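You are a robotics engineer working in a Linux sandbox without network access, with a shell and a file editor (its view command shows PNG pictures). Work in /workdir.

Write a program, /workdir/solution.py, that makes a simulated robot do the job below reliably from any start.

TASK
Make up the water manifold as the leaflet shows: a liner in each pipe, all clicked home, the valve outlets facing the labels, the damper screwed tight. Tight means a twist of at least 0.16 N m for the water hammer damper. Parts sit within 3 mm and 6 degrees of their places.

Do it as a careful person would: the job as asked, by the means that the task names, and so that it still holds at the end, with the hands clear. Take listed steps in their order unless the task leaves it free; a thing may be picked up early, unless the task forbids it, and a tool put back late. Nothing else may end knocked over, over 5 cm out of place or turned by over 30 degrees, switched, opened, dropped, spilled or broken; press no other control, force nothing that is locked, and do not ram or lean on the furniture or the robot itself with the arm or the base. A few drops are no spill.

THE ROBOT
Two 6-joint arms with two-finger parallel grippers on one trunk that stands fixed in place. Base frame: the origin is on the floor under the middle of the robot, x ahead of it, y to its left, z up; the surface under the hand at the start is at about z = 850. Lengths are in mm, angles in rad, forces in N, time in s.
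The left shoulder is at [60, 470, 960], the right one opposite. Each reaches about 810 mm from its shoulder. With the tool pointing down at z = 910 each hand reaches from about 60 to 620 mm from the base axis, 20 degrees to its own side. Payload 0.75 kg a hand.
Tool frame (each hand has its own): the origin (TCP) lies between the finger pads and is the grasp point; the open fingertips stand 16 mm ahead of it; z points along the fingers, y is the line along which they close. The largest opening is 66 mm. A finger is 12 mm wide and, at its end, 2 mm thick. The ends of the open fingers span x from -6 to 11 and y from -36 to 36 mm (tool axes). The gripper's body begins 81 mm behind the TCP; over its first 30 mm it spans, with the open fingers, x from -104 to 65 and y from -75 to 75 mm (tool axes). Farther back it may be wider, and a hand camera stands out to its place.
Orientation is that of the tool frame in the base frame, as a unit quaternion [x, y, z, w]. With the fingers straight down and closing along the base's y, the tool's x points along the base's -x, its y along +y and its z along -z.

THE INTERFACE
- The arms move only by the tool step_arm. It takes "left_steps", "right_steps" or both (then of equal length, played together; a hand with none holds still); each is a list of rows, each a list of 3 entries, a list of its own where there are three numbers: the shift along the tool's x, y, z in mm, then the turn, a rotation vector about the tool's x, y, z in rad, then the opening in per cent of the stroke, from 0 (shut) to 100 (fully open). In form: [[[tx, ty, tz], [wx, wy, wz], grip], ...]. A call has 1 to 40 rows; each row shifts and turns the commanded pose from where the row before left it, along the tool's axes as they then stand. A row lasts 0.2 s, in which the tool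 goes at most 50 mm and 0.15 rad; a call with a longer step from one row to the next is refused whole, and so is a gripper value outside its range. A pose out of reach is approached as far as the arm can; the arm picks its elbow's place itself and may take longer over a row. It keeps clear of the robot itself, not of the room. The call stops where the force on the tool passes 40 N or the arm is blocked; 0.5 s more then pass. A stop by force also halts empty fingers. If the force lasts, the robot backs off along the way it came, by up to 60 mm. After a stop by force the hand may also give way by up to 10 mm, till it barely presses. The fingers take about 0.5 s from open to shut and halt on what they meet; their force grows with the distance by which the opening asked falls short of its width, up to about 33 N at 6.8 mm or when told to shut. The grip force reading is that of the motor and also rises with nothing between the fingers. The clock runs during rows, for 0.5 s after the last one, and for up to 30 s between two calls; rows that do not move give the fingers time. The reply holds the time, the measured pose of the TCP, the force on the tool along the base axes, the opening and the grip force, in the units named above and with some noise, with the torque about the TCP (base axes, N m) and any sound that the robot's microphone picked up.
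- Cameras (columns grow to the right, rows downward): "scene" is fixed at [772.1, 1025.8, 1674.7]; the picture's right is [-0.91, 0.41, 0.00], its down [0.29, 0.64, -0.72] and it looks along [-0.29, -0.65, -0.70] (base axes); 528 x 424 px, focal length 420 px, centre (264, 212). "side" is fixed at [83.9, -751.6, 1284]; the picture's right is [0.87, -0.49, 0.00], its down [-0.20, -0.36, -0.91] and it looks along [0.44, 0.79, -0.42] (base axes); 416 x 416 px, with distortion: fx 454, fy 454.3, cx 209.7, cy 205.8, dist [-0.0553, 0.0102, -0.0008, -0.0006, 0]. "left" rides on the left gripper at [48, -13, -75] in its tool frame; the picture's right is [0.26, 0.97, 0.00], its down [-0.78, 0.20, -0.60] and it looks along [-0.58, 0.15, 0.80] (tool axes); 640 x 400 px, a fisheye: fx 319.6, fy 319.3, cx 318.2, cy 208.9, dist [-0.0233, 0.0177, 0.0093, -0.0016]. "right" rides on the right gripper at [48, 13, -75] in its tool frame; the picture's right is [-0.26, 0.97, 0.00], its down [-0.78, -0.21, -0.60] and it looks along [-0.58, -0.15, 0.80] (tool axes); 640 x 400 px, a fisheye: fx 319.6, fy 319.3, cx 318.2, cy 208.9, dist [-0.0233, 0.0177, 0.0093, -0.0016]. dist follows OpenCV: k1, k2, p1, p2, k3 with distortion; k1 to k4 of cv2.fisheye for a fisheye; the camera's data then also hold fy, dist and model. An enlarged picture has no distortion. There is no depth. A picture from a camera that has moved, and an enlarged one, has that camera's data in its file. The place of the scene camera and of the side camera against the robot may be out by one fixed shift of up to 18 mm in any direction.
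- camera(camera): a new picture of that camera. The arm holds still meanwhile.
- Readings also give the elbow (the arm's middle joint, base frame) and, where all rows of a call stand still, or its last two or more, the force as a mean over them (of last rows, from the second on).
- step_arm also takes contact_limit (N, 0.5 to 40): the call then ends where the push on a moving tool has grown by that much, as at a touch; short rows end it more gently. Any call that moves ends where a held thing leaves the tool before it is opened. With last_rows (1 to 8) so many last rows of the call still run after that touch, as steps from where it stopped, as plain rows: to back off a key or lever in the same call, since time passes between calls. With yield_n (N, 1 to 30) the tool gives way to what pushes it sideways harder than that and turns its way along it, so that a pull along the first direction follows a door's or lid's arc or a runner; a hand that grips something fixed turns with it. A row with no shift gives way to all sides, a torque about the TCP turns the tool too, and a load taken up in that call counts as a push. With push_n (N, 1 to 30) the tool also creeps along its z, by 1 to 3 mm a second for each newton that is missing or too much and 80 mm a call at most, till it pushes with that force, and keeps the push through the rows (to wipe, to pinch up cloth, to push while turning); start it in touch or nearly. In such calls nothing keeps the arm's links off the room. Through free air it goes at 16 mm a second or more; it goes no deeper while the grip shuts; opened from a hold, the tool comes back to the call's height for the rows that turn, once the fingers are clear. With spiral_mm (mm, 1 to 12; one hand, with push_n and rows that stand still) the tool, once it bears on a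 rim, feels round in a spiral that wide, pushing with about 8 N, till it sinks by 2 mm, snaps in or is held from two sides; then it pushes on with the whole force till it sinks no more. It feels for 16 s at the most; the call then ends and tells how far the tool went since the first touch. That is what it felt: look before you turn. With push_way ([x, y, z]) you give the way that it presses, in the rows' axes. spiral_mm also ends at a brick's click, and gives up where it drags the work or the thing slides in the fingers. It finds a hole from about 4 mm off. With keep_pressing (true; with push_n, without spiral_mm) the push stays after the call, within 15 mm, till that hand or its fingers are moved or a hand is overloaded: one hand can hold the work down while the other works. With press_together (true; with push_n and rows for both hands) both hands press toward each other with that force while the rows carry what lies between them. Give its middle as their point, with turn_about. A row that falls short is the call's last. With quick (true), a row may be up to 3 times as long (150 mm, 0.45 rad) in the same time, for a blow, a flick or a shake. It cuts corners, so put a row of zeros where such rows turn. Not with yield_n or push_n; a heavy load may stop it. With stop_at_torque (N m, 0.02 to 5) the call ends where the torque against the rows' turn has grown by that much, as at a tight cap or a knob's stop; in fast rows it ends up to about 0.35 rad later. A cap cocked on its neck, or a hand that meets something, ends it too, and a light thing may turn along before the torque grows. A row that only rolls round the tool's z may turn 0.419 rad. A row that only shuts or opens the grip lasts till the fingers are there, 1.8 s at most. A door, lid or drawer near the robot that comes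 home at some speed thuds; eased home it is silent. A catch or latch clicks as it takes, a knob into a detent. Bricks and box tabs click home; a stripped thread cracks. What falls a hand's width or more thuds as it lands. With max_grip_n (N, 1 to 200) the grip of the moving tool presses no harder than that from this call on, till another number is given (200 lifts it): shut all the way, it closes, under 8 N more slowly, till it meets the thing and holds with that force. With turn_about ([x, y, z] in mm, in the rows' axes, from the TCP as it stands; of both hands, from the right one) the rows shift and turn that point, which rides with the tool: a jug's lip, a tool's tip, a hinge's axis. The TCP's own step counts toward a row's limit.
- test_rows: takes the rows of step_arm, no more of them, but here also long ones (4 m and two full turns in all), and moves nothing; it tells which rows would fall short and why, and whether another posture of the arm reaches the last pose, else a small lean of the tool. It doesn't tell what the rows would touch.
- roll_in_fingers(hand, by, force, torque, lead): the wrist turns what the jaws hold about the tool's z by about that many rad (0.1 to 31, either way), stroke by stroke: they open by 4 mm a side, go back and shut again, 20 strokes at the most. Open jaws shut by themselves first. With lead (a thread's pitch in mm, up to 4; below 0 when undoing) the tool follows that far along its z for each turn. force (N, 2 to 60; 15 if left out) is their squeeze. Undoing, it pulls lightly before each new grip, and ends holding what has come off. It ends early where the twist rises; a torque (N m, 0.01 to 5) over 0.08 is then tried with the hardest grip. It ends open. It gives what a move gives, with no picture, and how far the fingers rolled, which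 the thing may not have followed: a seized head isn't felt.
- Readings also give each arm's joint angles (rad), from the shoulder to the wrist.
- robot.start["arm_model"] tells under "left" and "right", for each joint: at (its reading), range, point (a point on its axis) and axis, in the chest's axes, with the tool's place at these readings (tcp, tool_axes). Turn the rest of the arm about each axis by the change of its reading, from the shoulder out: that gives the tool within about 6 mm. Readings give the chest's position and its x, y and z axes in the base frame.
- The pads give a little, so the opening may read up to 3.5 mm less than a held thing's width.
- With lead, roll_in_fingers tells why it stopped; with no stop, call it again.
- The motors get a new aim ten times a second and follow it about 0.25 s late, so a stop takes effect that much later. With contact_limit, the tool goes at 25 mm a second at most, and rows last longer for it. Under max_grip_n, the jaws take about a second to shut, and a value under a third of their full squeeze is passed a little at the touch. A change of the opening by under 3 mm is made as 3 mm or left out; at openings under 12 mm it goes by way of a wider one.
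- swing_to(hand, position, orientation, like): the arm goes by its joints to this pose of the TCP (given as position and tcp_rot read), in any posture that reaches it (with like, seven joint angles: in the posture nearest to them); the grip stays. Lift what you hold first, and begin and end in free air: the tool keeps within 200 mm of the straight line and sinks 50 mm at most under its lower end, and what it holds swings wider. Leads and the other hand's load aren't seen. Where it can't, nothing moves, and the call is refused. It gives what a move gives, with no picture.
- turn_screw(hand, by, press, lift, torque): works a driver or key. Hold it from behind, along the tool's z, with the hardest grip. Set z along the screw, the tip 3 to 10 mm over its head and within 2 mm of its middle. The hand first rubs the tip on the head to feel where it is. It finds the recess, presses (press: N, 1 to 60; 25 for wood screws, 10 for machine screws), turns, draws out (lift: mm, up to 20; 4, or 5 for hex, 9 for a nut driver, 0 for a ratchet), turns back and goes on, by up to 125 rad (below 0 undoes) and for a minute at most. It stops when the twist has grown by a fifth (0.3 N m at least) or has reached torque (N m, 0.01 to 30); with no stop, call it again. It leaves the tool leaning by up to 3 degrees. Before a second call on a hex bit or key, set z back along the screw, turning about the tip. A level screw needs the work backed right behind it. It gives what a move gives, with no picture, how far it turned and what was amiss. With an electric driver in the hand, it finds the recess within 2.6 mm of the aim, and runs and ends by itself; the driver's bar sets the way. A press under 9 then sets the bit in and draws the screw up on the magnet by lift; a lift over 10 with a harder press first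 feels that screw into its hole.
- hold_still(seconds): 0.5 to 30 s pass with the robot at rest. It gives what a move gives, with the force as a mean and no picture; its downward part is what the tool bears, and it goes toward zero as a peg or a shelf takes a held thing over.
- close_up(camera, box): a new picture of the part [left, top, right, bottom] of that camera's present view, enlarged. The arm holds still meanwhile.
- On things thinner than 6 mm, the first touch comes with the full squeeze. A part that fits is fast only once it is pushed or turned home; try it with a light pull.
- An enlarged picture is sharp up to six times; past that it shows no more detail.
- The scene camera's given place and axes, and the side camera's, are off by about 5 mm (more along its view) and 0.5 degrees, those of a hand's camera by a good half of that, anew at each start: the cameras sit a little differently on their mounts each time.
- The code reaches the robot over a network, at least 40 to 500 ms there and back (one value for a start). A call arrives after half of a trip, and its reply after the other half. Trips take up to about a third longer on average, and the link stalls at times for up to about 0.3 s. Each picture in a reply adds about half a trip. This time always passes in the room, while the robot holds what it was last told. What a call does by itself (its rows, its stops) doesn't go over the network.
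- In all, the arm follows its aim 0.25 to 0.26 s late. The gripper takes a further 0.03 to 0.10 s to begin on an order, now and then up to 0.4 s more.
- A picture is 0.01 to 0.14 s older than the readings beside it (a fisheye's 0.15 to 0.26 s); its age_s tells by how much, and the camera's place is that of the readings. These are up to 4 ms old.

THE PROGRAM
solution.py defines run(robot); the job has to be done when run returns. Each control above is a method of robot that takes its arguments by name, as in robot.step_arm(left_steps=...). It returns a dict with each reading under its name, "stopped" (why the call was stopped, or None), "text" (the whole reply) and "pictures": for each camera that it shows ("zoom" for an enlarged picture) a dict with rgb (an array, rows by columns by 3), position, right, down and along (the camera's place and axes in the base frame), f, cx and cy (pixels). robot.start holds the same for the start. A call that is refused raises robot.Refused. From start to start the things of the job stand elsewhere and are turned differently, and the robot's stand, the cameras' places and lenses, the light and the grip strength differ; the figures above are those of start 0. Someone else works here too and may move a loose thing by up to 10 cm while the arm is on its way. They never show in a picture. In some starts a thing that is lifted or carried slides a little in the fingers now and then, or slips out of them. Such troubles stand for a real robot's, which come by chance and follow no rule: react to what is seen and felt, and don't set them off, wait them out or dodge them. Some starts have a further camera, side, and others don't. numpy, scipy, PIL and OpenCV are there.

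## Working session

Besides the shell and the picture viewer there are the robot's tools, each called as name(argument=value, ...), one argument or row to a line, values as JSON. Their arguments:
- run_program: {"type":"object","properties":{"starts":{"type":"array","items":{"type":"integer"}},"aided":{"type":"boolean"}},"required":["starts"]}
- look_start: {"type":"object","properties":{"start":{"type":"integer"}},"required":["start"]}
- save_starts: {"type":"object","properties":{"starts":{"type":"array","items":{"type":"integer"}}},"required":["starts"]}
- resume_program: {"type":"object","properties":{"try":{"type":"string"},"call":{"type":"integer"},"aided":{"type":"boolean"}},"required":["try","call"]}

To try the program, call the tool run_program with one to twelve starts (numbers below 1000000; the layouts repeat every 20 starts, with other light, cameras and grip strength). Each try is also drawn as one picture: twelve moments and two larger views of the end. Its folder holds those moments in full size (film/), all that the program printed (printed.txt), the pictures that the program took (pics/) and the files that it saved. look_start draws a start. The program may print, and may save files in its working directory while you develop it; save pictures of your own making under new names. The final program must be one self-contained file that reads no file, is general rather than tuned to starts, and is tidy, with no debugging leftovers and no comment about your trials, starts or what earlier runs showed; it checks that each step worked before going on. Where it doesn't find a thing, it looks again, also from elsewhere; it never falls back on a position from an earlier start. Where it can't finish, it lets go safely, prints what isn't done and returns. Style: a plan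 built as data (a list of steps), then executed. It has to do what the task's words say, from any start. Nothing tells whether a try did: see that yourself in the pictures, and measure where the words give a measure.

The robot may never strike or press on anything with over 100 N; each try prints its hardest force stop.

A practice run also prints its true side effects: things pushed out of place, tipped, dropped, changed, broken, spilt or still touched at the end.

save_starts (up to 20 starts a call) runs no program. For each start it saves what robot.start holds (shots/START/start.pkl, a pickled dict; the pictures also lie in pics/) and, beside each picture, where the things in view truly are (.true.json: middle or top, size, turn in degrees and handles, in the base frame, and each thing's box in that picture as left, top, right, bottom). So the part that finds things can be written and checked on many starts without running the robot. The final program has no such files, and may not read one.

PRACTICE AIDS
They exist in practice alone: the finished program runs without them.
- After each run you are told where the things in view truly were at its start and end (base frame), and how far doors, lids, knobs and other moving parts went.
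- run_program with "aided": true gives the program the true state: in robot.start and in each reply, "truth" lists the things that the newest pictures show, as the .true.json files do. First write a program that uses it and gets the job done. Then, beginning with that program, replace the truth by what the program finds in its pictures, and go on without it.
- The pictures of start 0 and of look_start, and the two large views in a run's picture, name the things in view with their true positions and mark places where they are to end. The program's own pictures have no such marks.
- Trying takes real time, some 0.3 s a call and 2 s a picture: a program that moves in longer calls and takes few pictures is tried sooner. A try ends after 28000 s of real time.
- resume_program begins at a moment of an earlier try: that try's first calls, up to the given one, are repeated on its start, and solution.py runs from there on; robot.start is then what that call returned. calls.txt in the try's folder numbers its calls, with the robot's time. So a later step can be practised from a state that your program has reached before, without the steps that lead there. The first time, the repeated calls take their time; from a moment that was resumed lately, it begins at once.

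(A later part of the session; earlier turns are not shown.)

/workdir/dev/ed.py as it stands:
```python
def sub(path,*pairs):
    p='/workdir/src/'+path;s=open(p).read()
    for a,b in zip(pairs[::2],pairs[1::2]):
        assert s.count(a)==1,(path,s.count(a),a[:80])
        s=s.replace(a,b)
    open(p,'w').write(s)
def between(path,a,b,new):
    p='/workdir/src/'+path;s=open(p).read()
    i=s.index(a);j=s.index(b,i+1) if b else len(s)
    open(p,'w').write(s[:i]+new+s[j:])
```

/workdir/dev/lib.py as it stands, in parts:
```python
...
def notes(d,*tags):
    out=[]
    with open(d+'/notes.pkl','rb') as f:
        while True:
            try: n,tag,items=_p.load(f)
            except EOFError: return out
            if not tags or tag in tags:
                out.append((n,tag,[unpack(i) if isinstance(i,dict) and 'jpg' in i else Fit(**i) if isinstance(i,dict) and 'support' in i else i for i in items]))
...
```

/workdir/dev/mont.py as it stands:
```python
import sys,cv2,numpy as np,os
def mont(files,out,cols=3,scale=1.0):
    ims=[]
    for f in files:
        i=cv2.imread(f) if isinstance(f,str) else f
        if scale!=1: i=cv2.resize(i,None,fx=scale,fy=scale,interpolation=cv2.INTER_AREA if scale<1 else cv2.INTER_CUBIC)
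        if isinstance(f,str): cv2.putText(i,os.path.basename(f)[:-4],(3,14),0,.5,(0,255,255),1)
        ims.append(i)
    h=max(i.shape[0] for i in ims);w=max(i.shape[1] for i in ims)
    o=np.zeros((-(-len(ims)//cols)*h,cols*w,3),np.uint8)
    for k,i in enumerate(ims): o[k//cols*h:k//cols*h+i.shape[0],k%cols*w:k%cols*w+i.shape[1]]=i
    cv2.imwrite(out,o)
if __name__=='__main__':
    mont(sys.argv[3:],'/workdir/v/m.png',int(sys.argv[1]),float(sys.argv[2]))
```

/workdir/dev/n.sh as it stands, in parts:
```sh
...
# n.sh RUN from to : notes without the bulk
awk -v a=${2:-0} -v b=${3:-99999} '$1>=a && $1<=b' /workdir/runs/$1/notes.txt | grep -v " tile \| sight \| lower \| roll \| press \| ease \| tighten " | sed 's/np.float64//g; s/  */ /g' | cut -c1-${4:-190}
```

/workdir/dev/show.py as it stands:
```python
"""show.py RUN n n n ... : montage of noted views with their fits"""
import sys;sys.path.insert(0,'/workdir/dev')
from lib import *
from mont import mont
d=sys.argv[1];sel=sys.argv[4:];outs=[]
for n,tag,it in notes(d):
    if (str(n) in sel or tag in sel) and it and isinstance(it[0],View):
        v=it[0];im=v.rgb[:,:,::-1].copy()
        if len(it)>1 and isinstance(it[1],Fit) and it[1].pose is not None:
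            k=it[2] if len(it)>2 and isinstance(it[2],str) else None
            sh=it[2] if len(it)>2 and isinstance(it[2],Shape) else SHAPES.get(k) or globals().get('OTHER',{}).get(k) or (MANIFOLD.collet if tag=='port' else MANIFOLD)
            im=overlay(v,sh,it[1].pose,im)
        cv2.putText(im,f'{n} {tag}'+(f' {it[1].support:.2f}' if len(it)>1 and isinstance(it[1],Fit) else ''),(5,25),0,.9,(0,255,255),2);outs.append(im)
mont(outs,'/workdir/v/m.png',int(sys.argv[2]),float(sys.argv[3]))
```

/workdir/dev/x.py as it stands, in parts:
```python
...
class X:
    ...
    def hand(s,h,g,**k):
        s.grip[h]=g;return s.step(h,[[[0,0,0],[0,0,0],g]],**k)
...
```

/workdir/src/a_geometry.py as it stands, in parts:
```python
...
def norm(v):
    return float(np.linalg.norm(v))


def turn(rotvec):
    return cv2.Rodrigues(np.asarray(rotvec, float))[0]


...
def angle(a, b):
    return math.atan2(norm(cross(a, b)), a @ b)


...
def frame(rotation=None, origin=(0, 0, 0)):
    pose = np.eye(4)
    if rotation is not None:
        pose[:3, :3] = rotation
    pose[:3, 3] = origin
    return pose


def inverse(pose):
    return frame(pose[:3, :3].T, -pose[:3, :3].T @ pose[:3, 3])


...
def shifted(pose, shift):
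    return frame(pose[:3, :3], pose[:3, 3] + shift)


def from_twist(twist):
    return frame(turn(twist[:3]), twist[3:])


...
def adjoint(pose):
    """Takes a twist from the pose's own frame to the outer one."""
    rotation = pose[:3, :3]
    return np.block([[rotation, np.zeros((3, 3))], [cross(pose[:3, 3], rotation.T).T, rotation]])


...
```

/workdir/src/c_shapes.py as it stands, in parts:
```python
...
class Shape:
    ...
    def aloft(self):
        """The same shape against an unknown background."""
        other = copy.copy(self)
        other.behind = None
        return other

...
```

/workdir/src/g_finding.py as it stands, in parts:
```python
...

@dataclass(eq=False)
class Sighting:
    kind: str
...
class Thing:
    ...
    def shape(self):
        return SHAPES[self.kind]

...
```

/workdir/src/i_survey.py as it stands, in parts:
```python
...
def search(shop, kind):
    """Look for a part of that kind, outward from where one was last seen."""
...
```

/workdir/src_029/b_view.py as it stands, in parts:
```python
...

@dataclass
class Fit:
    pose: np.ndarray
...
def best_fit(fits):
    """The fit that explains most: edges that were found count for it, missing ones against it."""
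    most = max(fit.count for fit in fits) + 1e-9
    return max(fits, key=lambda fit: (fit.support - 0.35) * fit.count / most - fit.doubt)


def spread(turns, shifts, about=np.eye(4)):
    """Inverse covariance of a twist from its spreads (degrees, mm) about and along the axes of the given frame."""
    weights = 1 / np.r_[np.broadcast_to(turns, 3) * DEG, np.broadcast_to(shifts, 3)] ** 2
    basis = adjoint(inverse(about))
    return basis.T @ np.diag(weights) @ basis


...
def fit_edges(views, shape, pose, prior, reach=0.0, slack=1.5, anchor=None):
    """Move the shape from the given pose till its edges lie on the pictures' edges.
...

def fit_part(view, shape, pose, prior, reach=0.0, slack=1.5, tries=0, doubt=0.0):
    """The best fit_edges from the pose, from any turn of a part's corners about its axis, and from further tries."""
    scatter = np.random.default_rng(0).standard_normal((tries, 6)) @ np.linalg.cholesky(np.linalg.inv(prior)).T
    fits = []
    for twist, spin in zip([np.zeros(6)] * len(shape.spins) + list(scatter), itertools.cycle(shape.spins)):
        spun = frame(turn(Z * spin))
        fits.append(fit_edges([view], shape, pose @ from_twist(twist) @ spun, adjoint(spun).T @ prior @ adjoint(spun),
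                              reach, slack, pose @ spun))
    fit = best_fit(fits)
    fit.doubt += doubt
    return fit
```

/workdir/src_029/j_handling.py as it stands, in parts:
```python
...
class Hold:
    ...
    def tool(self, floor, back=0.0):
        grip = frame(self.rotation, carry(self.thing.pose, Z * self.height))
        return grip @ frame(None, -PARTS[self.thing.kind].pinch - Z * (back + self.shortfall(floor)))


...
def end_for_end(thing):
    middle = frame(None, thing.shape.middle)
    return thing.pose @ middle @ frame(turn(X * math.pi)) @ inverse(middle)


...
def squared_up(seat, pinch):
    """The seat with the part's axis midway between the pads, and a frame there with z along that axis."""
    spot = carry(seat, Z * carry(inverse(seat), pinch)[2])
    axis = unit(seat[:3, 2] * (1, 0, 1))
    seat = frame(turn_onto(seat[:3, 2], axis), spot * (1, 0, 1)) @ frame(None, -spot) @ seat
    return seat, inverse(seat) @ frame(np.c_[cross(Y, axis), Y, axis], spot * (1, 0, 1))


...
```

View /workdir/v/m.png

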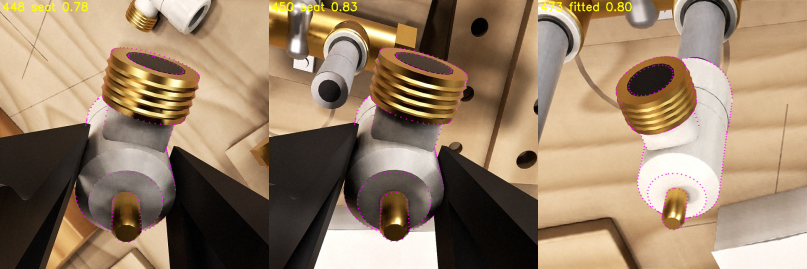

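```bash
cd /workdir; awk '/STEP liner on the washer/{p=1} p' runs/030_start32/notes.txt | grep -v " tile " | sed 's/np.float64//g; s/  */ /g' | cut -c1-190 | head -150
```

```text
325 STEP liner on the washer port 922.40 cp 6 call 554
326 hold liner [371.12 351.01 869.56] left top 285 -8 0 29 30.00 0.83
327 inspect view fit 0.92/113 liner [-0.7 -0.06 -0.03 -5.28 2.43 3.01] [0.92, 0.54]
328 inspect view fit 0.94/114 liner [-0.19 0.14 0. -0.54 0.13 -1.47] [0.94, 0.58]
329 take liner 12.60 33.30 [2.4, -0.2, 0.9]
330 seat view fit 0.71/105 liner [-105.98 -138.08 6.93 3.51 1.4 36.24] [-1.78 -1.38 0.36] [-0.1 -0.04 -0.99]
331 yaw 0.00 0.34 0.24 [ -8.52 -1. -24.23]
332 seat view fit 0.77/107 liner [-107.32 -140.19 8.31 1.73 0.02 36.6 ] [ 4.05 0.33 -2.63] [-0.16 -0.03 -0.99]
333 target view fit 0.99/69 [-0.03 0.01 0. 0.22 -0.33 -0.06]
334 lower [1.72 0.24 7.6 ] [6.9, -6.7, 2.3] [ 0.04 -0.5 -0.29]
335 lower [ 0.72 -0.15 5.8 ] [7.4, -7.0, 3.1] [ 0.04 -0.5 -0.29]
336 lower [ 0.61 -0.24 2.99] [6.8, -5.0, 3.7] [ 0.03 -0.38 -0.4 ]
337 lower [-0.51 0.68 2.99] [6.9, -6.1, 3.4] [ 0.03 -0.39 -0.4 ]
338 lower [-0.71 0.66 2.99] [5.2, -4.8, 2.1] [ 0.05 -0.38 -0.29]
339 lower [-0.81 0.57 3.08] [2.1, -2.4, 0.0] [ 0.03 -0.39 -0.4 ]
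340 lower [-1. 0.27 3.18] [-0.5, 0.6, -1.8] [ 0.03 -0.39 -0.4 ]
341 lower [-1. 0.26 3.38] [-0.6, 2.1, -3.6] [ 0.03 -0.39 -0.4 ]
342 lower [-0.52 -0.21 4.17] [-2.9, 3.5, -4.5] [-0.07 -0.27 -0.28]
343 lower [-0.51 -0.31 4.37] [-0.5, -0.2, 0.0] [-0.07 -0.27 -0.28]
344 lower [ 1.08 -1.81 4.53] [1.7, -2.2, 2.5] [-0.42 0.19 -0.26]
345 lower [ 0.71 -1.32 4.24] [3.5, -3.8, 3.4] [-0.42 0.08 -0.26]
346 lower [ 0.6 -1.32 3.04] [6.6, -5.9, 6.8] [-0.42 0.08 -0.26]
347 lower [ 0.37 -0.91 3.04] [6.3, -6.6, 6.8] [-0.43 0.19 -0.38]
348 lower [ 0.32 -0.55 3.01] [6.3, -6.2, 7.6] [-0.67 0.3 -0.36]
349 lower [ 0.43 -0.4 2.98] [6.2, -6.6, 10.3] [-0.79 0.63 -0.47]
350 TROUBLE liner on the washer port Trouble('the liner met the rim') 
351 yaw 345.00 0.33 0.24 [ -9.97 -0.67 -23.69]
352 seat view fit 0.71/107 liner [-105.34 -137.53 10.43 5.78 0.35 33.97] [ 1.2 0.31 -1.77] [-0.19 -0.07 -0.98]
353 target view fit 0.99/69 [ 0. 0.04 0. 0.26 -0.24 -0.03]
354 lower [ 3.23 -2.63 4.74] [7.1, -6.3, 5.1] [ 0.5 -0.9 -0.03]
355 lower [ 1.29 -0.78 4.58] [7.8, -6.6, 5.3] [ 0.21 -0.18 -0.28]
356 lower [0.76 0.08 4.77] [7.1, -6.3, 4.1] [ 0.32 -0.08 -0.42]
357 lower [0.07 0.68 4.57] [7.4, -6.5, 5.1] [ 0.33 -0.07 -0.31]
358 lower [0.38 0.4 4.45] [5.7, -5.3, 6.7] [ 0.24 0.17 -0.31]
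359 lower [0.37 0.32 4.42] [6.3, -2.9, 7.8] [ 0.18 0.52 -0.31]
360 lower [0.52 0.23 4.3 ] [4.8, -2.8, 10.1] [ 0.09 0.76 -0.31]
361 lower [0.32 0.25 4.3 ] [0.4, 0.4, 6.7] [-0.03 0.66 -0.18]
362 lower [0.32 0.25 4.3 ] [3.6, -2.7, 11.3] [-0.03 0.66 -0.18]
363 lower [0.55 0. 4.19] [3.0, -1.5, 13.4] [-0.22 0.93 -0.06]
364 lower [0.49 0.12 4.08] [-1.4, 1.8, 14.0] [-0.31 1.18 -0.07]
365 lower [-0.57 0.6 4.01] [-3.0, 3.3, 11.4] [-0.36 0.94 -0.29]
366 lower [-4.03 -0.56 2.74] [-6.4, 5.1, 9.8] [-0.53 -0.56 -0.2 ]
367 lower [-3.87 -1.44 2.36] [-9.0, 5.7, 11.5] [-0.56 -0.79 -0.3 ]
368 lower [-3.28 -1.87 2.56] [-9.2, 5.7, 10.6] [-0.73 -0.79 -0.77]
369 lower [ 0.92 -2.92 3.16] [-2.9, -0.2, 13.3] [-0.7 0.25 -0.57]
370 lower [ 1.02 -2.93 3.16] [0.4, -1.7, 15.4] [-0.7 0.25 -0.57]
371 lower [ 0.84 -2.34 3.24] [2.4, -5.7, 16.9] [-0.77 0.52 -0.36]
372 lower [ 0.93 -1.96 3.2 ] [2.2, -6.2, 15.7] [-0.3 0.68 -0.52]
373 lower [ 0.13 -1.53 2.92] [3.5, -6.7, 15.3] [-0.42 0.7 -0.62]
374 lower [-0.37 -0.83 2.91] [3.5, -5.6, 16.3] [-0.3 0.68 -0.63]
375 lower [-1.19 -0.31 2.51] [2.1, -6.7, 16.3] [-0.42 0.7 -0.62]
376 lower [-0.94 -0.35 2.4 ] [0.8, -5.1, 19.1] [-0.39 0.92 -0.63]
377 lower [-1.12 0.14 2.21] [-5.1, -0.6, 16.5] [-0.32 0.78 -0.86]
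378 lower [-1.31 0.58 2.11] [-6.4, 1.3, 16.4] [-0.42 0.69 -0.62]
379 lower [-0.92 0.94 2.02] [-8.1, 1.4, 20.0] [-0.4 0.7 -0.4]
380 lower [ 7.75 7.81 -2.24] [-4.6, 2.6, 17.6] [0.36 0.31 0.97]
381 lower [ 8.27 7. -2.86] [0.0, 0.6, 18.1] [0.46 0.29 0.85]
382 lower [ 8.97 5.49 -4.38] [4.9, -2.1, 24.7] [0.14 0.68 0.62]
383 base view fit 0.85/336 [ 0.04 0.57 0.01 -0.5 0.2 -0.78]
384 fitted view fit 0.58/80 liner [-1.44 -0.94 0. 0.01 0.21 -2.8 ] [0.58, 0.57, 0.28, 0.3] True
385 lined view fit 0.58/94 fit 0.97/60
386 TROUBLE liner on the washer port Trouble('the liner is not in its place') 
387 hold liner [289.65 16.7 863.51] left top 0 -16 0 29 30.00 2.81
388 inspect view fit 0.92/144 liner [ 0.06 -0.59 0.01 -0.78 -0.01 2.23] [0.92, 0.45]
389 inspect view fit 0.95/147 liner [-0.07 0.18 -0.06 0.05 0.03 -0.93] [0.95, 0.47]
390 take liner 12.80 32.60 [-0.2, -1.0, 0.2]
391 seat view fit 0.97/109 liner [ -0.58 -165.06 -0.08 7.72 -0.35 34.2 ] [-1.1 -0.23 0.71] [-0.25 0.02 -0.97]
392 yaw 330.00 0.08 0.00 [ -6.21 0.54 -24.21]
393 seat view fit 0.96/109 liner [ -0.8 -165.61 -1.73 6.61 -0.58 34.91] [ 0.28 -0.17 2.63] [-0.25 0. -0.97]
394 target view fit 0.99/69 [ 0. 0.01 0. -0.4 0.18 -0.02]
395 lower [-0.38 -0.57 9.57] [6.4, -6.1, 3.7] [ 0.11 0.15 -0.01]
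396 lower [-0.16 -0.56 7.35] [6.1, -6.7, 3.2] [ 0.11 0.15 -0.01]
397 lower [-0.08 0.04 6.26] [6.7, -5.7, 3.8] [ 0.11 0.15 -0.01]
398 lower [0.94 0.79 4.37] [6.3, -6.7, 3.6] [0.12 0.16 0.11]
399 lower [0.71 0.89 4.26] [6.3, -6.1, 3.0] [0.11 0.16 0.1 ]
400 lower [0.5 0.74 4.15] [4.8, -4.5, 2.0] [0.01 0.19 0.12]
401 lower [0.1 0.46 4.15] [6.5, -7.1, 2.4] [0.01 0.19 0.12]
402 lower [-0.38 -0.24 2.15] [6.8, -5.4, 3.2] [0.02 0.19 0.12]
403 lower [-0.21 -0.46 1.65] [6.4, -4.8, 2.7] [0.04 0.29 0.12]
404 lower [-0.87 -0.14 -1.64] [6.3, -5.6, 2.5] [0.02 0.19 0.12]
405 lower [-0.4 -0.35 -3.54] [5.7, -4.9, 2.4] [0.05 0.3 0.12]
406 lower [-0.42 -0.53 -4.54] [6.7, -5.4, 4.2] [-0.08 0.34 -0. ]
407 base view fit 0.85/280 [ 0.11 0.06 0.05 0.44 -0.21 0.05]
408 fitted view fit 0.98/79 liner [ 0.9 1.06 -0. 0.08 -0.38 0.5 ] [0.98, 0.29, 0.2, 0.21] True
409 lined view fit 0.94/91 fit 0.48/58
410 STEP liner on the dishes port 1102.20 cp 7 call 683
411 hold liner [308.04 215.91 863.51] left top 165 8 0 29 30.00 2.86
412 inspect view fit 0.98/116 liner [-0.29 1. -0.22 -0.12 -0.1 3.42] [0.98, 0.45]
413 inspect view fit 0.95/127 liner [ 0.19 -0.01 -0.11 0.03 0.13 -1.36] [0.95, 0.53]
414 take liner 12.80 32.90 [0.4, -0.4, 4.3]
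415 seat view fit 0.96/96 liner [-177.3 22.76 -13.04 -2.34 0.92 36.59] [ 0.07 -0.45 0.78] [ 0.14 -0.02 -0.99]
416 yaw 315.00 0.68 0.48 [ -8.42 -0.51 -26.42]
417 seat view fit 0.93/98 liner [177.94 -22.95 12.62 -2.27 0.47 37.37] [ 1.65 -1.12 0.52] [ 0.14 -0.02 -0.99]
418 target view fit 0.99/72 [-0.01 -0. -0. 0.57 -0.09 0.04]
419 lower [ 0.57 -1.07 5.88] [8.5, -9.9, 3.3] [-0.23 -0.34 0.14]
420 lower [ 0.25 -0.47 3.28] [9.9, -9.8, 4.1] [-0.24 -0.34 0.14]
421 lower [-0.78 0.32 0.2 ] [9.8, -10.9, 3.3] [-0.17 -0.49 0.15]
422 lower [-0.87 0.22 0.28] [9.7, -9.5, 1.5] [-0.24 -0.34 0.14]
423 lower [-0.85 0.32 0.39] [1.8, -2.0, -2.9] [-0.24 -0.34 0.15]
424 lower [-0.86 0.32 0.68] [3.3, -3.8, -0.7] [-0.24 -0.34 0.14]
425 lower [-0.76 0.53 1.08] [-2.1, 2.1, -3.8] [-0.24 -0.34 0.14]
426 lower [-0.76 0.73 1.48] [-2.7, 2.0, -4.5] [-0.22 -0.34 -0.11]
427 lower [0.09 0.19 2.54] [-4.2, 4.4, -4.4] [-0.14 -0.13 -0.11]
428 lower [0.25 0.12 2.74] [-0.8, 1.7, -1.6] [-0.25 -0.08 -0.01]
429 lower [ 1.19 -0.77 2.68] [2.1, -1.3, 1.3] [-0.19 0.39 0.04]
430 lower [ 1.02 -0.95 1.09] [5.3, -4.5, 2.1] [-0.23 0.28 0.03]
431 lower [ 0.92 -0.85 1.09] [5.9, -6.8, 3.3] [-0.23 0.28 0.03]
432 lower [ 0.08 0.18 -1.65] [8.4, -8.7, 2.9] [-0.14 -0.13 -0. ]
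433 lower [ 0.16 0.48 -3.65] [8.2, -8.7, 3.3] [-0.14 -0.13 0. ]
434 lower [ 0.07 0.48 -6.15] [8.9, -9.6, 3.5] [-0.14 -0.13 0. ]
435 base view fit 0.84/261 [ 0.12 0.13 -0.02 -0.35 0.11 0.12]
436 fitted view fit 0.97/80 liner [ 0.83 1.12 -0. 0.14 -0.27 0.22] [0.97, 0.26, 0.27, 0.25] True
437 lined view fit 0.95/92 fit 0.46/58
438 STEP liner on the spare port 1171.50 cp 8 call 728
466 confirm liner [ 550.89 -524.77 857.36] [(0.36772633291054435)] []
468 confirm liner [ 550.89 -524.77 857.36] [(0.36772633291054435)] []
472 confirm liner [ 550.06 -561.3 855.87] [(0.4782062314684503), (0.2998922752938348), (0.30238964047523453)] [array([ 548.8 , -557.2 , 862.32])]
473 hold liner [ 548.8 -557.2 862.32] right side 180 8 0 5 30.00 8.81
474 inspect view fit 0.51/149 liner [-7.34 1.87 0.2 -0.15 -1.09 0.8 ] [0.51, 0.44]
475 inspect view fit 0.55/148 liner [-0.42 4.71 -0. -1.61 -1.24 -1.27] [0.55, 0.5]
476 take liner 4.00 32.20 [-1.3, -0.8, 0.4]
477 TROUBLE liner on the spare port Trouble('the jaws did not get the liner') 
505 confirm liner [ 555.12 -537.97 855.34] [(0.3976112987869565), (0.30027623229389344)] []
507 confirm liner [ 555.12 -537.97 855.34] [(0.3976112987869565), (0.30027623229389344), (0.28244145451664016)] []
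510 hold liner [ 548.13 -556.68 862.56] right side 0 -16 0 1 30.00 7.69
511 inspect view fit 0.58/100 liner [-1.02 -0.76 -0.03 -2.74 2.76 0.52] [0.58, 0.32]
512 inspect view fit 0.49/97 liner [-1.12 -0.9 -0.02 0.08 -0.55 -1.46] [0.49, 0.27]
513 take liner 5.60 33.20 [-3.2, 0.9, 0.0]
514 TROUBLE liner on the spare port Trouble('the jaws did not get the liner') 
532 confirm liner [545.42 562.43 856.81] [(0.34530547196669087)] []
534 confirm liner [545.42 562.43 856.81] [(0.34530547196669087)] []
546 confirm liner [ 554.76 -525.26 856.5 ] [(0.3500319883958232), (0.32319812492943756), (0.28748412124362765)] []
548 confirm liner [ 554.76 -525.26 856.5 ] [(0.3500319883958232), (0.32319812492943756), (0.28748412124362765), (0.296258905820159)] []
552 confirm liner [ 558.31 -629.11 855.18] [(0.502381835345263), (0.2834351035798551)] [array([ 558.71, -626.71, 856.32])]
553 hold liner [ 558.71 -626.71 856.32] right side 180 0 0 5 30.00 10.82
554 inspect view fit 0.48/103 liner [178.56 0.11 -0.48 -0.38 8.36 31.52] [0.31, 0.48]
583 hold liner [ 566.94 -631.11 857.11] right side 180 0 0 5 30.00 12.65
584 inspect view fit 0.49/111 liner [-3.57 -1.51 -0.07 0.19 6.2 6.75] [0.49, 0.47]
602 confirm liner [544.01 559.79 856.44] [(0.39755084103009447)] []
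604 confirm liner [544.01 559.79 856.44] [(0.39755084103009447)] []
616 confirm liner [ 548.28 -497.72 856.57] [(0.372601720513452)] []
618 confirm liner [ 548.28 -497.72 856.57] [(0.372601720513452)] []
621 hold liner [ 559.44 -624.92 856.83] right side 180 0 0 5 30.00 14.58
622 inspect view fit 0.42/147 liner [ 0.54 1.88 0.02 -0.24 0.26 -0.33] [0.42, 0.44]
623 TROUBLE liner on the spare port Trouble('the liner is not where it was seen') 
651 confirm liner [ 555.13 -525.09 856.54] [(0.3615607316438125)] []
653 confirm liner [ 555.13 -525.09 856.54] [(0.3615607316438125), (0.28503437936686593)] []
655 confirm liner [ 547.63 -497.45 855.87] [(0.3448097795681787), (0.30115759770286615)] []
657 confirm liner [ 547.63 -497.45 855.87] [(0.3448097795681787), (0.30115759770286615), (0.39543376496063654)] []
660 hold liner [ 550.77 -555.68 865.62] right side 180 25 0 1 30.00 10.42
```

```bash
cd /workdir; python3 dev/show.py runs/030_start32 4 0.42 327 328 330 332 352 353 384 391;  cp v/m.png v/m1.png; grep " tile " runs/030_start32/notes.txt | awk '$1>438 && $1<466' | cut -c1-80
```

```text
439 tile view [373.73 206.42 858.16]
440 tile view [425.   236.59 858.16]
441 tile view [310.   236.59 858.16]
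442 tile view [425.   116.59 858.16]
443 tile view [310.   116.59 858.16]
444 tile view [425.   356.59 858.16]
445 tile view [310.   356.59 858.16]
446 tile view [540.   236.59 858.16]
447 tile view [540.   116.59 858.16]
448 tile view [425.    -3.41 858.16]
449 tile view [310.    -3.41 858.16]
450 tile view [540.   356.59 858.16]
451 tile view [540.    -3.41 858.16]
452 tile view [425.   476.59 858.16]
453 tile view [310.   476.59 858.16]
454 tile view [540.   476.59 858.16]
455 tile view [ 425.   -123.41  858.16]
456 tile view [ 310.   -123.41  858.16]
457 tile view [ 540.   -123.41  858.16]
458 tile view [ 425.   -243.41  858.16]
459 tile view [ 310.   -243.41  858.16]
460 tile view [ 540.   -243.41  858.16]
461 tile view [ 425.   -363.41  858.16]
462 tile view [ 310.   -363.41  858.16]
463 tile view [ 540.   -363.41  858.16]
464 tile view [ 425.   -483.41  858.16]
465 tile view [ 550.89 -524.77  857.36]
```

View /workdir/v/m1.png

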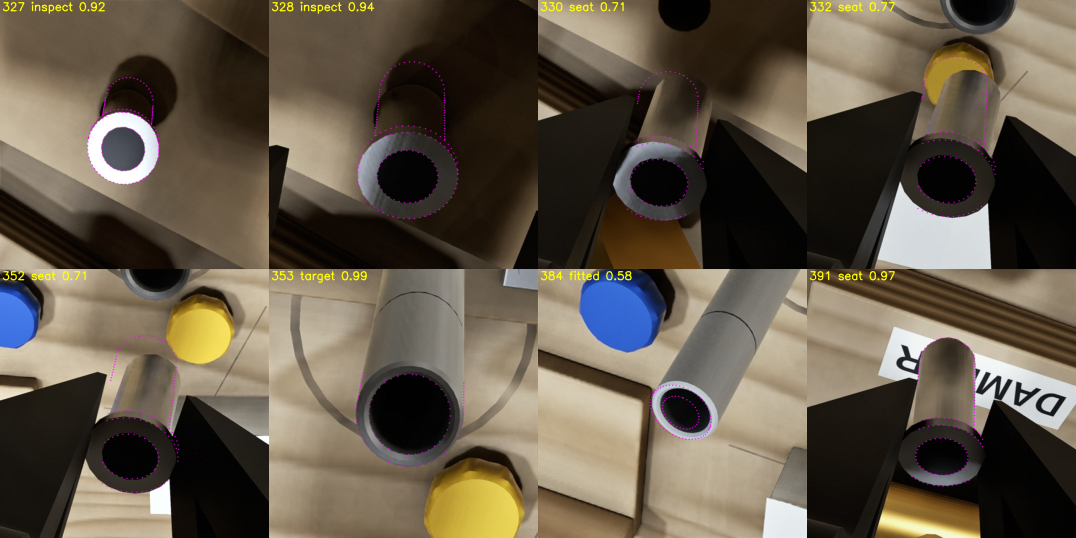

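```bash
cd /workdir; python3 dev/show.py runs/030_start32 3 0.6 439 440 441 442 446 447; python3 - <<'E'
import glob,collections,numpy as np,re
for tag in('seat','inspect','taker','target','fitted','regrip'):
    S=collections.defaultdict(list)
    for f in glob.glob('/workdir/runs/0[23][0789]_start*/notes.txt'):
        if not re.search('02[789]|030',f): continue
        for l in open(f):
            m=re.match(r'\d+ '+tag+r' view fit ([\d.]+)/\d+ +([a-z ]*)',l)
            if m: S[m[2].strip().replace('blue ','').replace('green ','').replace('yellow ','')].append(float(m[1]))
    for k,v in S.items(): print(tag,k,len(v),np.percentile(v,[0,2,5,10,50]).round(2))
E
```

```text
seat damper 123 [0.72 0.75 0.76 0.78 0.88]
seat long pipe 54 [0.68 0.7  0.73 0.83 0.94]
seat short pipe 109 [0.63 0.72 0.81 0.86 0.94]
seat pipe stub 147 [0.84 0.87 0.88 0.9  0.94]
seat liner 232 [0.71 0.77 0.82 0.88 0.94]
seat stop end 100 [0.33 0.69 0.77 0.78 0.88]
seat valve 310 [0.74 0.76 0.77 0.78 0.82]
seat wheel 230 [0.73 0.76 0.77 0.78 0.84]
inspect damper 74 [0.67 0.69 0.72 0.74 0.8 ]
inspect long pipe 54 [0.49 0.6  0.61 0.62 0.86]
inspect short pipe 109 [0.58 0.63 0.65 0.67 0.85]
inspect pipe stub 78 [0.07 0.17 0.82 0.86 0.91]
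inspect liner 246 [0.15 0.45 0.66 0.86 0.94]
inspect stop end 55 [0.77 0.77 0.83 0.86 0.93]
inspect valve 187 [0.04 0.57 0.77 0.81 0.87]
inspect wheel 235 [0.04 0.67 0.77 0.77 0.81]
taker damper 54 [0.75 0.77 0.79 0.81 0.88]
taker pipe stub 82 [0.69 0.76 0.83 0.86 0.89]
taker stop end 48 [0.65 0.67 0.7  0.73 0.79]
taker valve 138 [0.67 0.73 0.74 0.76 0.8 ]
taker liner 12 [0.9  0.9  0.91 0.91 0.93]
target  408 [0.66 0.71 0.76 0.79 0.89]
fitted damper 50 [0.92 0.93 0.93 0.94 0.96]
fitted long pipe 27 [0.93 0.94 0.94 0.94 0.97]
fitted short pipe 56 [0.94 0.95 0.95 0.96 0.98]
fitted pipe stub 26 [0.88 0.88 0.88 0.88 0.91]
fitted liner 103 [0.58 0.92 0.93 0.94 0.97]
fitted stop end 47 [0.65 0.66 0.68 0.69 0.77]
fitted valve 72 [0.72 0.73 0.74 0.75 0.78]
fitted wheel 140 [0.72 0.75 0.75 0.76 0.8 ]
regrip damper 136 [0.9  0.91 0.92 0.93 0.95]
```

View /workdir/v/m.png

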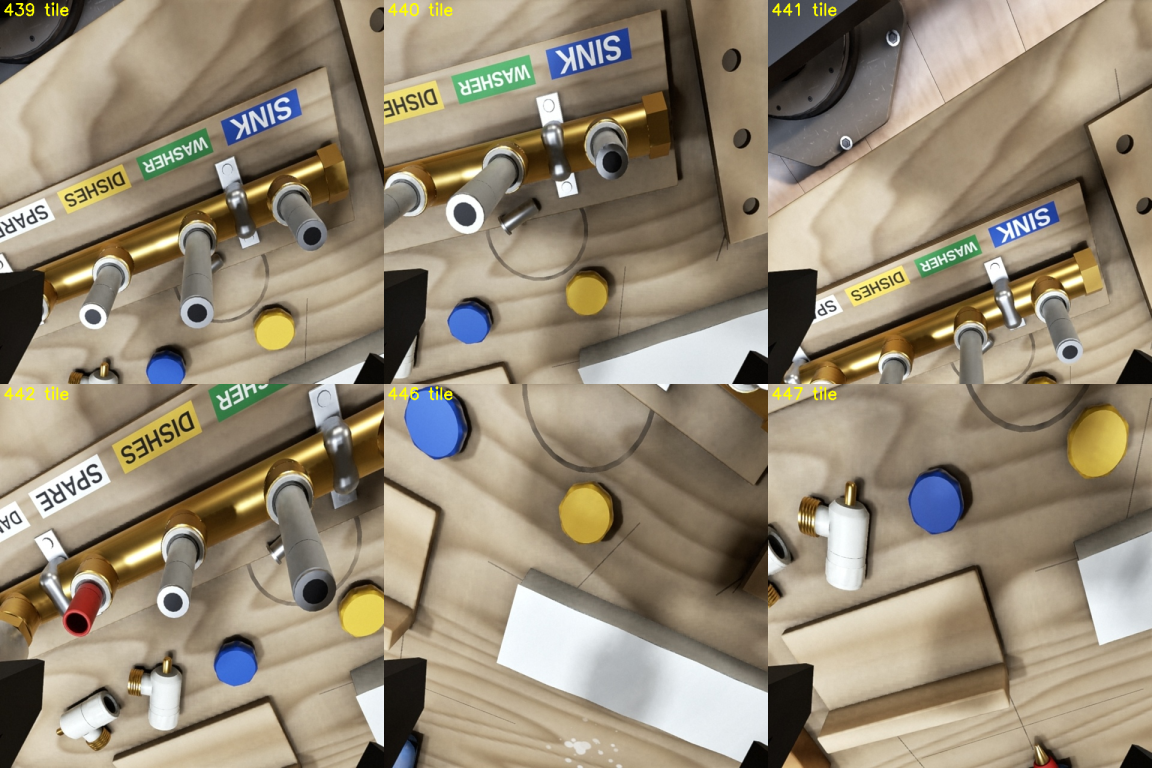

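```bash
cd /workdir; cat > dev/t_seat2.py <<'E'
import sys;sys.path.insert(0,'/workdir/dev')
from lib import *
import glob,time
def fit_seat(view,tool,kind,seat0):
    thing=Thing(kind,tool@seat0);fits=[]
    guesses = [thing.pose] + [end_for_end(thing)] * ("pipe" in thing.kind)
    for wide, (turned, guess), drop in itertools.product((1, 2.5), enumerate(guesses), (0, 5, 11)):
        if wide > 1 and best_fit(fits).support > 0.9:
            break
        seat, about = squared_up(inverse(tool) @ shifted(guess, -Z * drop), PARTS[thing.kind].pinch)
        prior = spread((1.5 * wide ** 2, 3.5 * wide, 5 * wide), (2.5 * wide, 1.2, 3 * wide), about)
        fits.append(fit_part(view, thing.shape.aloft(), tool @ seat, prior, 4, tries=3 if drop else 12 * round(wide),
                             doubt=0.004 * drop + 0.03 * (wide - 1) + 0.08 * turned))
    return best_fit(fits),fits
for d in sys.argv[1:]:
    for n,tag,it in notes(d,'seat'):
        v,f,kind,t=it[:4]
        if f.support>0.88 and n%5: continue
        seat0=from_twist(t/[57.3,57.3,57.3,1,1,1]);tool=v.hand[0]
        t0=time.time();g,fits=fit_seat(v,tool,kind,seat0)
        a,b=inverse(tool)@f.pose,inverse(tool)@g.pose
        if norm(a[:3,3]-b[:3,3])>0.8 or angle(a[:3,2],b[:3,2])>1.5*DEG:
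            print(d[5:],n,kind,f'{f.support:.2f}>{g.support:.2f} narrow {max(x.support for x in fits[:3]):.2f}',b[:3,3]-a[:3,3],a[:3,2],b[:3,2],f'{time.time()-t0:.1f}s',flush=True)
E
(python3 dev/t_seat2.py runs/030_start32 runs/030_start23 runs/030_start39 runs/030_start17 > /tmp/a.txt &  python3 dev/t_seat2.py runs/030_start34 runs/030_start31 runs/028_start6 runs/029_start10 > /tmp/b.txt; wait); cat /tmp/a.txt /tmp/b.txt
```

```text
030_start32 330 liner 0.71>0.95 narrow 0.72 [ 0.46  2.65 -0.61] [-0.1  -0.04 -0.99] [-0.11 -0.14 -0.98] 0.5s
030_start32 332 liner 0.77>0.97 narrow 0.79 [-2.9   3.62  2.78] [-0.16 -0.03 -0.99] [-0.11 -0.14 -0.98] 0.5s
030_start32 352 liner 0.71>0.81 narrow 0.70 [-2.69  2.71  2.53] [-0.18 -0.07 -0.98] [-0.14 -0.15 -0.98] 0.6s
030_start23 58 damper 0.76>0.82 narrow 0.82 [-0.78 -0.21  0.91] [ 1. -0. -0.] [ 1.   -0.   -0.02] 0.9s
030_start23 511 valve 0.80>0.75 narrow 0.75 [ 0.12  0.53 -1.24] [ 1.    0.01 -0.01] [ 1.   -0.    0.02] 0.9s
030_start23 688 yellow wheel 0.77>0.78 narrow 0.61 [ 0.75  0.68 -0.55] [ 0.35  0.02 -0.94] [ 0.33 -0.02 -0.94] 0.8s
030_start39 465 valve 0.77>0.78 narrow 0.78 [ 0.14  0.07 -1.03] [ 1.    0.   -0.01] [ 1.   -0.01  0.06] 0.9s
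030_start39 469 valve 0.80>0.86 narrow 0.86 [-1.48  0.89  0.98] [-0.01 -0.02 -1.  ] [ 0.   -0.03 -1.  ] 0.8s
030_start17 643 yellow wheel 0.80>0.80 narrow 0.81 [-0.34 -0.12  0.36] [-0.43  0.   -0.9 ] [-0.38  0.01 -0.92] 0.7s
030_start34 546 liner 0.80>0.85 narrow 0.85 [-1.84  1.07  5.59] [-0.96 -0.   -0.29] [-0.96 -0.01 -0.29] 0.5s
028_start6 345 liner 0.84>0.95 narrow 0.85 [-0.11  1.62  0.17] [ 0.02  0.   -1.  ] [ 0.02 -0.06 -1.  ] 0.5s
028_start6 363 liner 0.83>0.96 narrow 0.83 [-0.6   1.7   0.51] [ 0.02  0.   -1.  ] [ 0.03 -0.06 -1.  ] 0.5s
029_start10 90 damper 0.76>0.81 narrow 0.81 [-0.59 -0.11  0.67] [ 1.    0.   -0.01] [ 1.    0.   -0.03] 0.8s
029_start10 157 long pipe 0.86>0.86 narrow 0.86 [0.16 1.1  0.05] [ 0.43  0.   -0.9 ] [ 0.43 -0.01 -0.9 ] 1.1s
029_start10 628 yellow wheel 0.81>0.87 narrow 0.88 [ 0.62  0.3  -0.68] [-0.01  0.   -1.  ] [-0.02 -0.01 -1.  ] 0.8s
```

```bash
cd /workdir; cat > /tmp/e.py <<'E'
import sys; sys.path.insert(0,'/workdir/dev')
from ed import *
between('b_view.py','def fit_part(',None,'''def fit_part(view, shape, pose, prior, reach=0.0, slack=1.5, tries=0, doubt=0.0):
    """The best fit_edges from the pose, from any turn of a part's corners about its axis, and from scattered tries."""
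    scatter = np.random.default_rng(0).standard_normal((tries, 6)) @ np.linalg.cholesky(np.linalg.inv(prior)).T
    fits, spins = [], []

    def try_from(start, spun, reach):
        fits.append(fit_edges([view], shape, start @ spun, adjoint(spun).T @ prior @ adjoint(spun), reach, slack, pose @ spun))
        spins.append(spun)

    for twist, spin in zip([np.zeros(6)] * len(shape.spins) + list(scatter), itertools.cycle(shape.spins)):
        try_from(pose @ from_twist(twist), frame(turn(Z * spin)), reach)
    for twist in 0.4 * scatter[:tries * 2 // 3]:
        best = fits.index(best_fit(fits))
        try_from(fits[best].pose @ inverse(spins[best]) @ from_twist(twist), spins[best], 0)
    return replace(best_fit(fits), doubt=best_fit(fits).doubt + doubt)
''')
sub('b_view.py','''@dataclass
class Fit:''','''@dataclass(eq=False)
class Fit:''')
E
python3 /tmp/e.py; (python3 dev/t_seat2.py runs/030_start32 runs/030_start23 runs/030_start39 runs/030_start17 > /tmp/a.txt &  python3 dev/t_seat2.py runs/030_start34 runs/030_start31 runs/028_start6 runs/029_start10 > /tmp/b.txt; wait); cat /tmp/a.txt /tmp/b.txt
```

```text
030_start32 135 long pipe 0.68>0.88 narrow 0.69 [-1.72  1.6  -0.57] [ 0.27  0.01 -0.96] [ 0.29 -0.   -0.96] 1.9s
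030_start32 137 long pipe 0.70>0.92 narrow 0.70 [-1.79  1.64 -0.38] [ 0.27  0.01 -0.96] [ 0.29 -0.   -0.96] 1.4s
030_start32 330 liner 0.71>0.95 narrow 0.72 [ 0.46  2.65 -0.61] [-0.1  -0.04 -0.99] [-0.11 -0.14 -0.98] 0.7s
030_start32 332 liner 0.77>0.97 narrow 0.80 [-2.9   3.62  2.78] [-0.16 -0.03 -0.99] [-0.11 -0.14 -0.98] 0.7s
030_start32 352 liner 0.71>0.95 narrow 0.70 [-5.17  2.71  4.76] [-0.18 -0.07 -0.98] [-0.09 -0.14 -0.99] 0.8s
030_start23 58 damper 0.76>0.82 narrow 0.82 [-0.79 -0.21  0.91] [ 1. -0. -0.] [ 1.    0.   -0.02] 1.1s
030_start23 511 valve 0.80>0.75 narrow 0.75 [ 0.12  0.53 -1.24] [ 1.    0.01 -0.01] [ 1.   -0.    0.02] 1.2s
030_start39 465 valve 0.77>0.78 narrow 0.78 [ 0.14  0.07 -1.03] [ 1.    0.   -0.01] [ 1.   -0.01  0.06] 1.2s
030_start39 469 valve 0.80>0.86 narrow 0.86 [-1.49  0.9   1.  ] [-0.01 -0.02 -1.  ] [ 0.   -0.03 -1.  ] 1.2s
030_start17 643 yellow wheel 0.80>0.80 narrow 0.81 [-0.34 -0.12  0.36] [-0.43  0.   -0.9 ] [-0.38  0.01 -0.92] 1.0s
030_start34 546 liner 0.80>0.85 narrow 0.85 [-1.84  1.07  5.59] [-0.96 -0.   -0.29] [-0.96 -0.01 -0.29] 0.6s
028_start6 345 liner 0.84>0.95 narrow 0.85 [-0.13  1.57  0.15] [ 0.02  0.   -1.  ] [ 0.02 -0.05 -1.  ] 0.6s
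028_start6 363 liner 0.83>0.96 narrow 0.83 [-0.59  1.7   0.5 ] [ 0.02  0.   -1.  ] [ 0.03 -0.06 -1.  ] 0.6s
029_start10 90 damper 0.76>0.81 narrow 0.81 [-0.6  -0.11  0.68] [ 1.    0.   -0.01] [ 1.    0.   -0.03] 1.2s
029_start10 157 long pipe 0.86>0.86 narrow 0.86 [0.18 1.12 0.06] [ 0.43  0.   -0.9 ] [ 0.43 -0.01 -0.9 ] 1.7s
029_start10 628 yellow wheel 0.81>0.87 narrow 0.88 [ 0.62  0.3  -0.68] [-0.01  0.   -1.  ] [-0.02 -0.01 -1.  ] 1.0s
```

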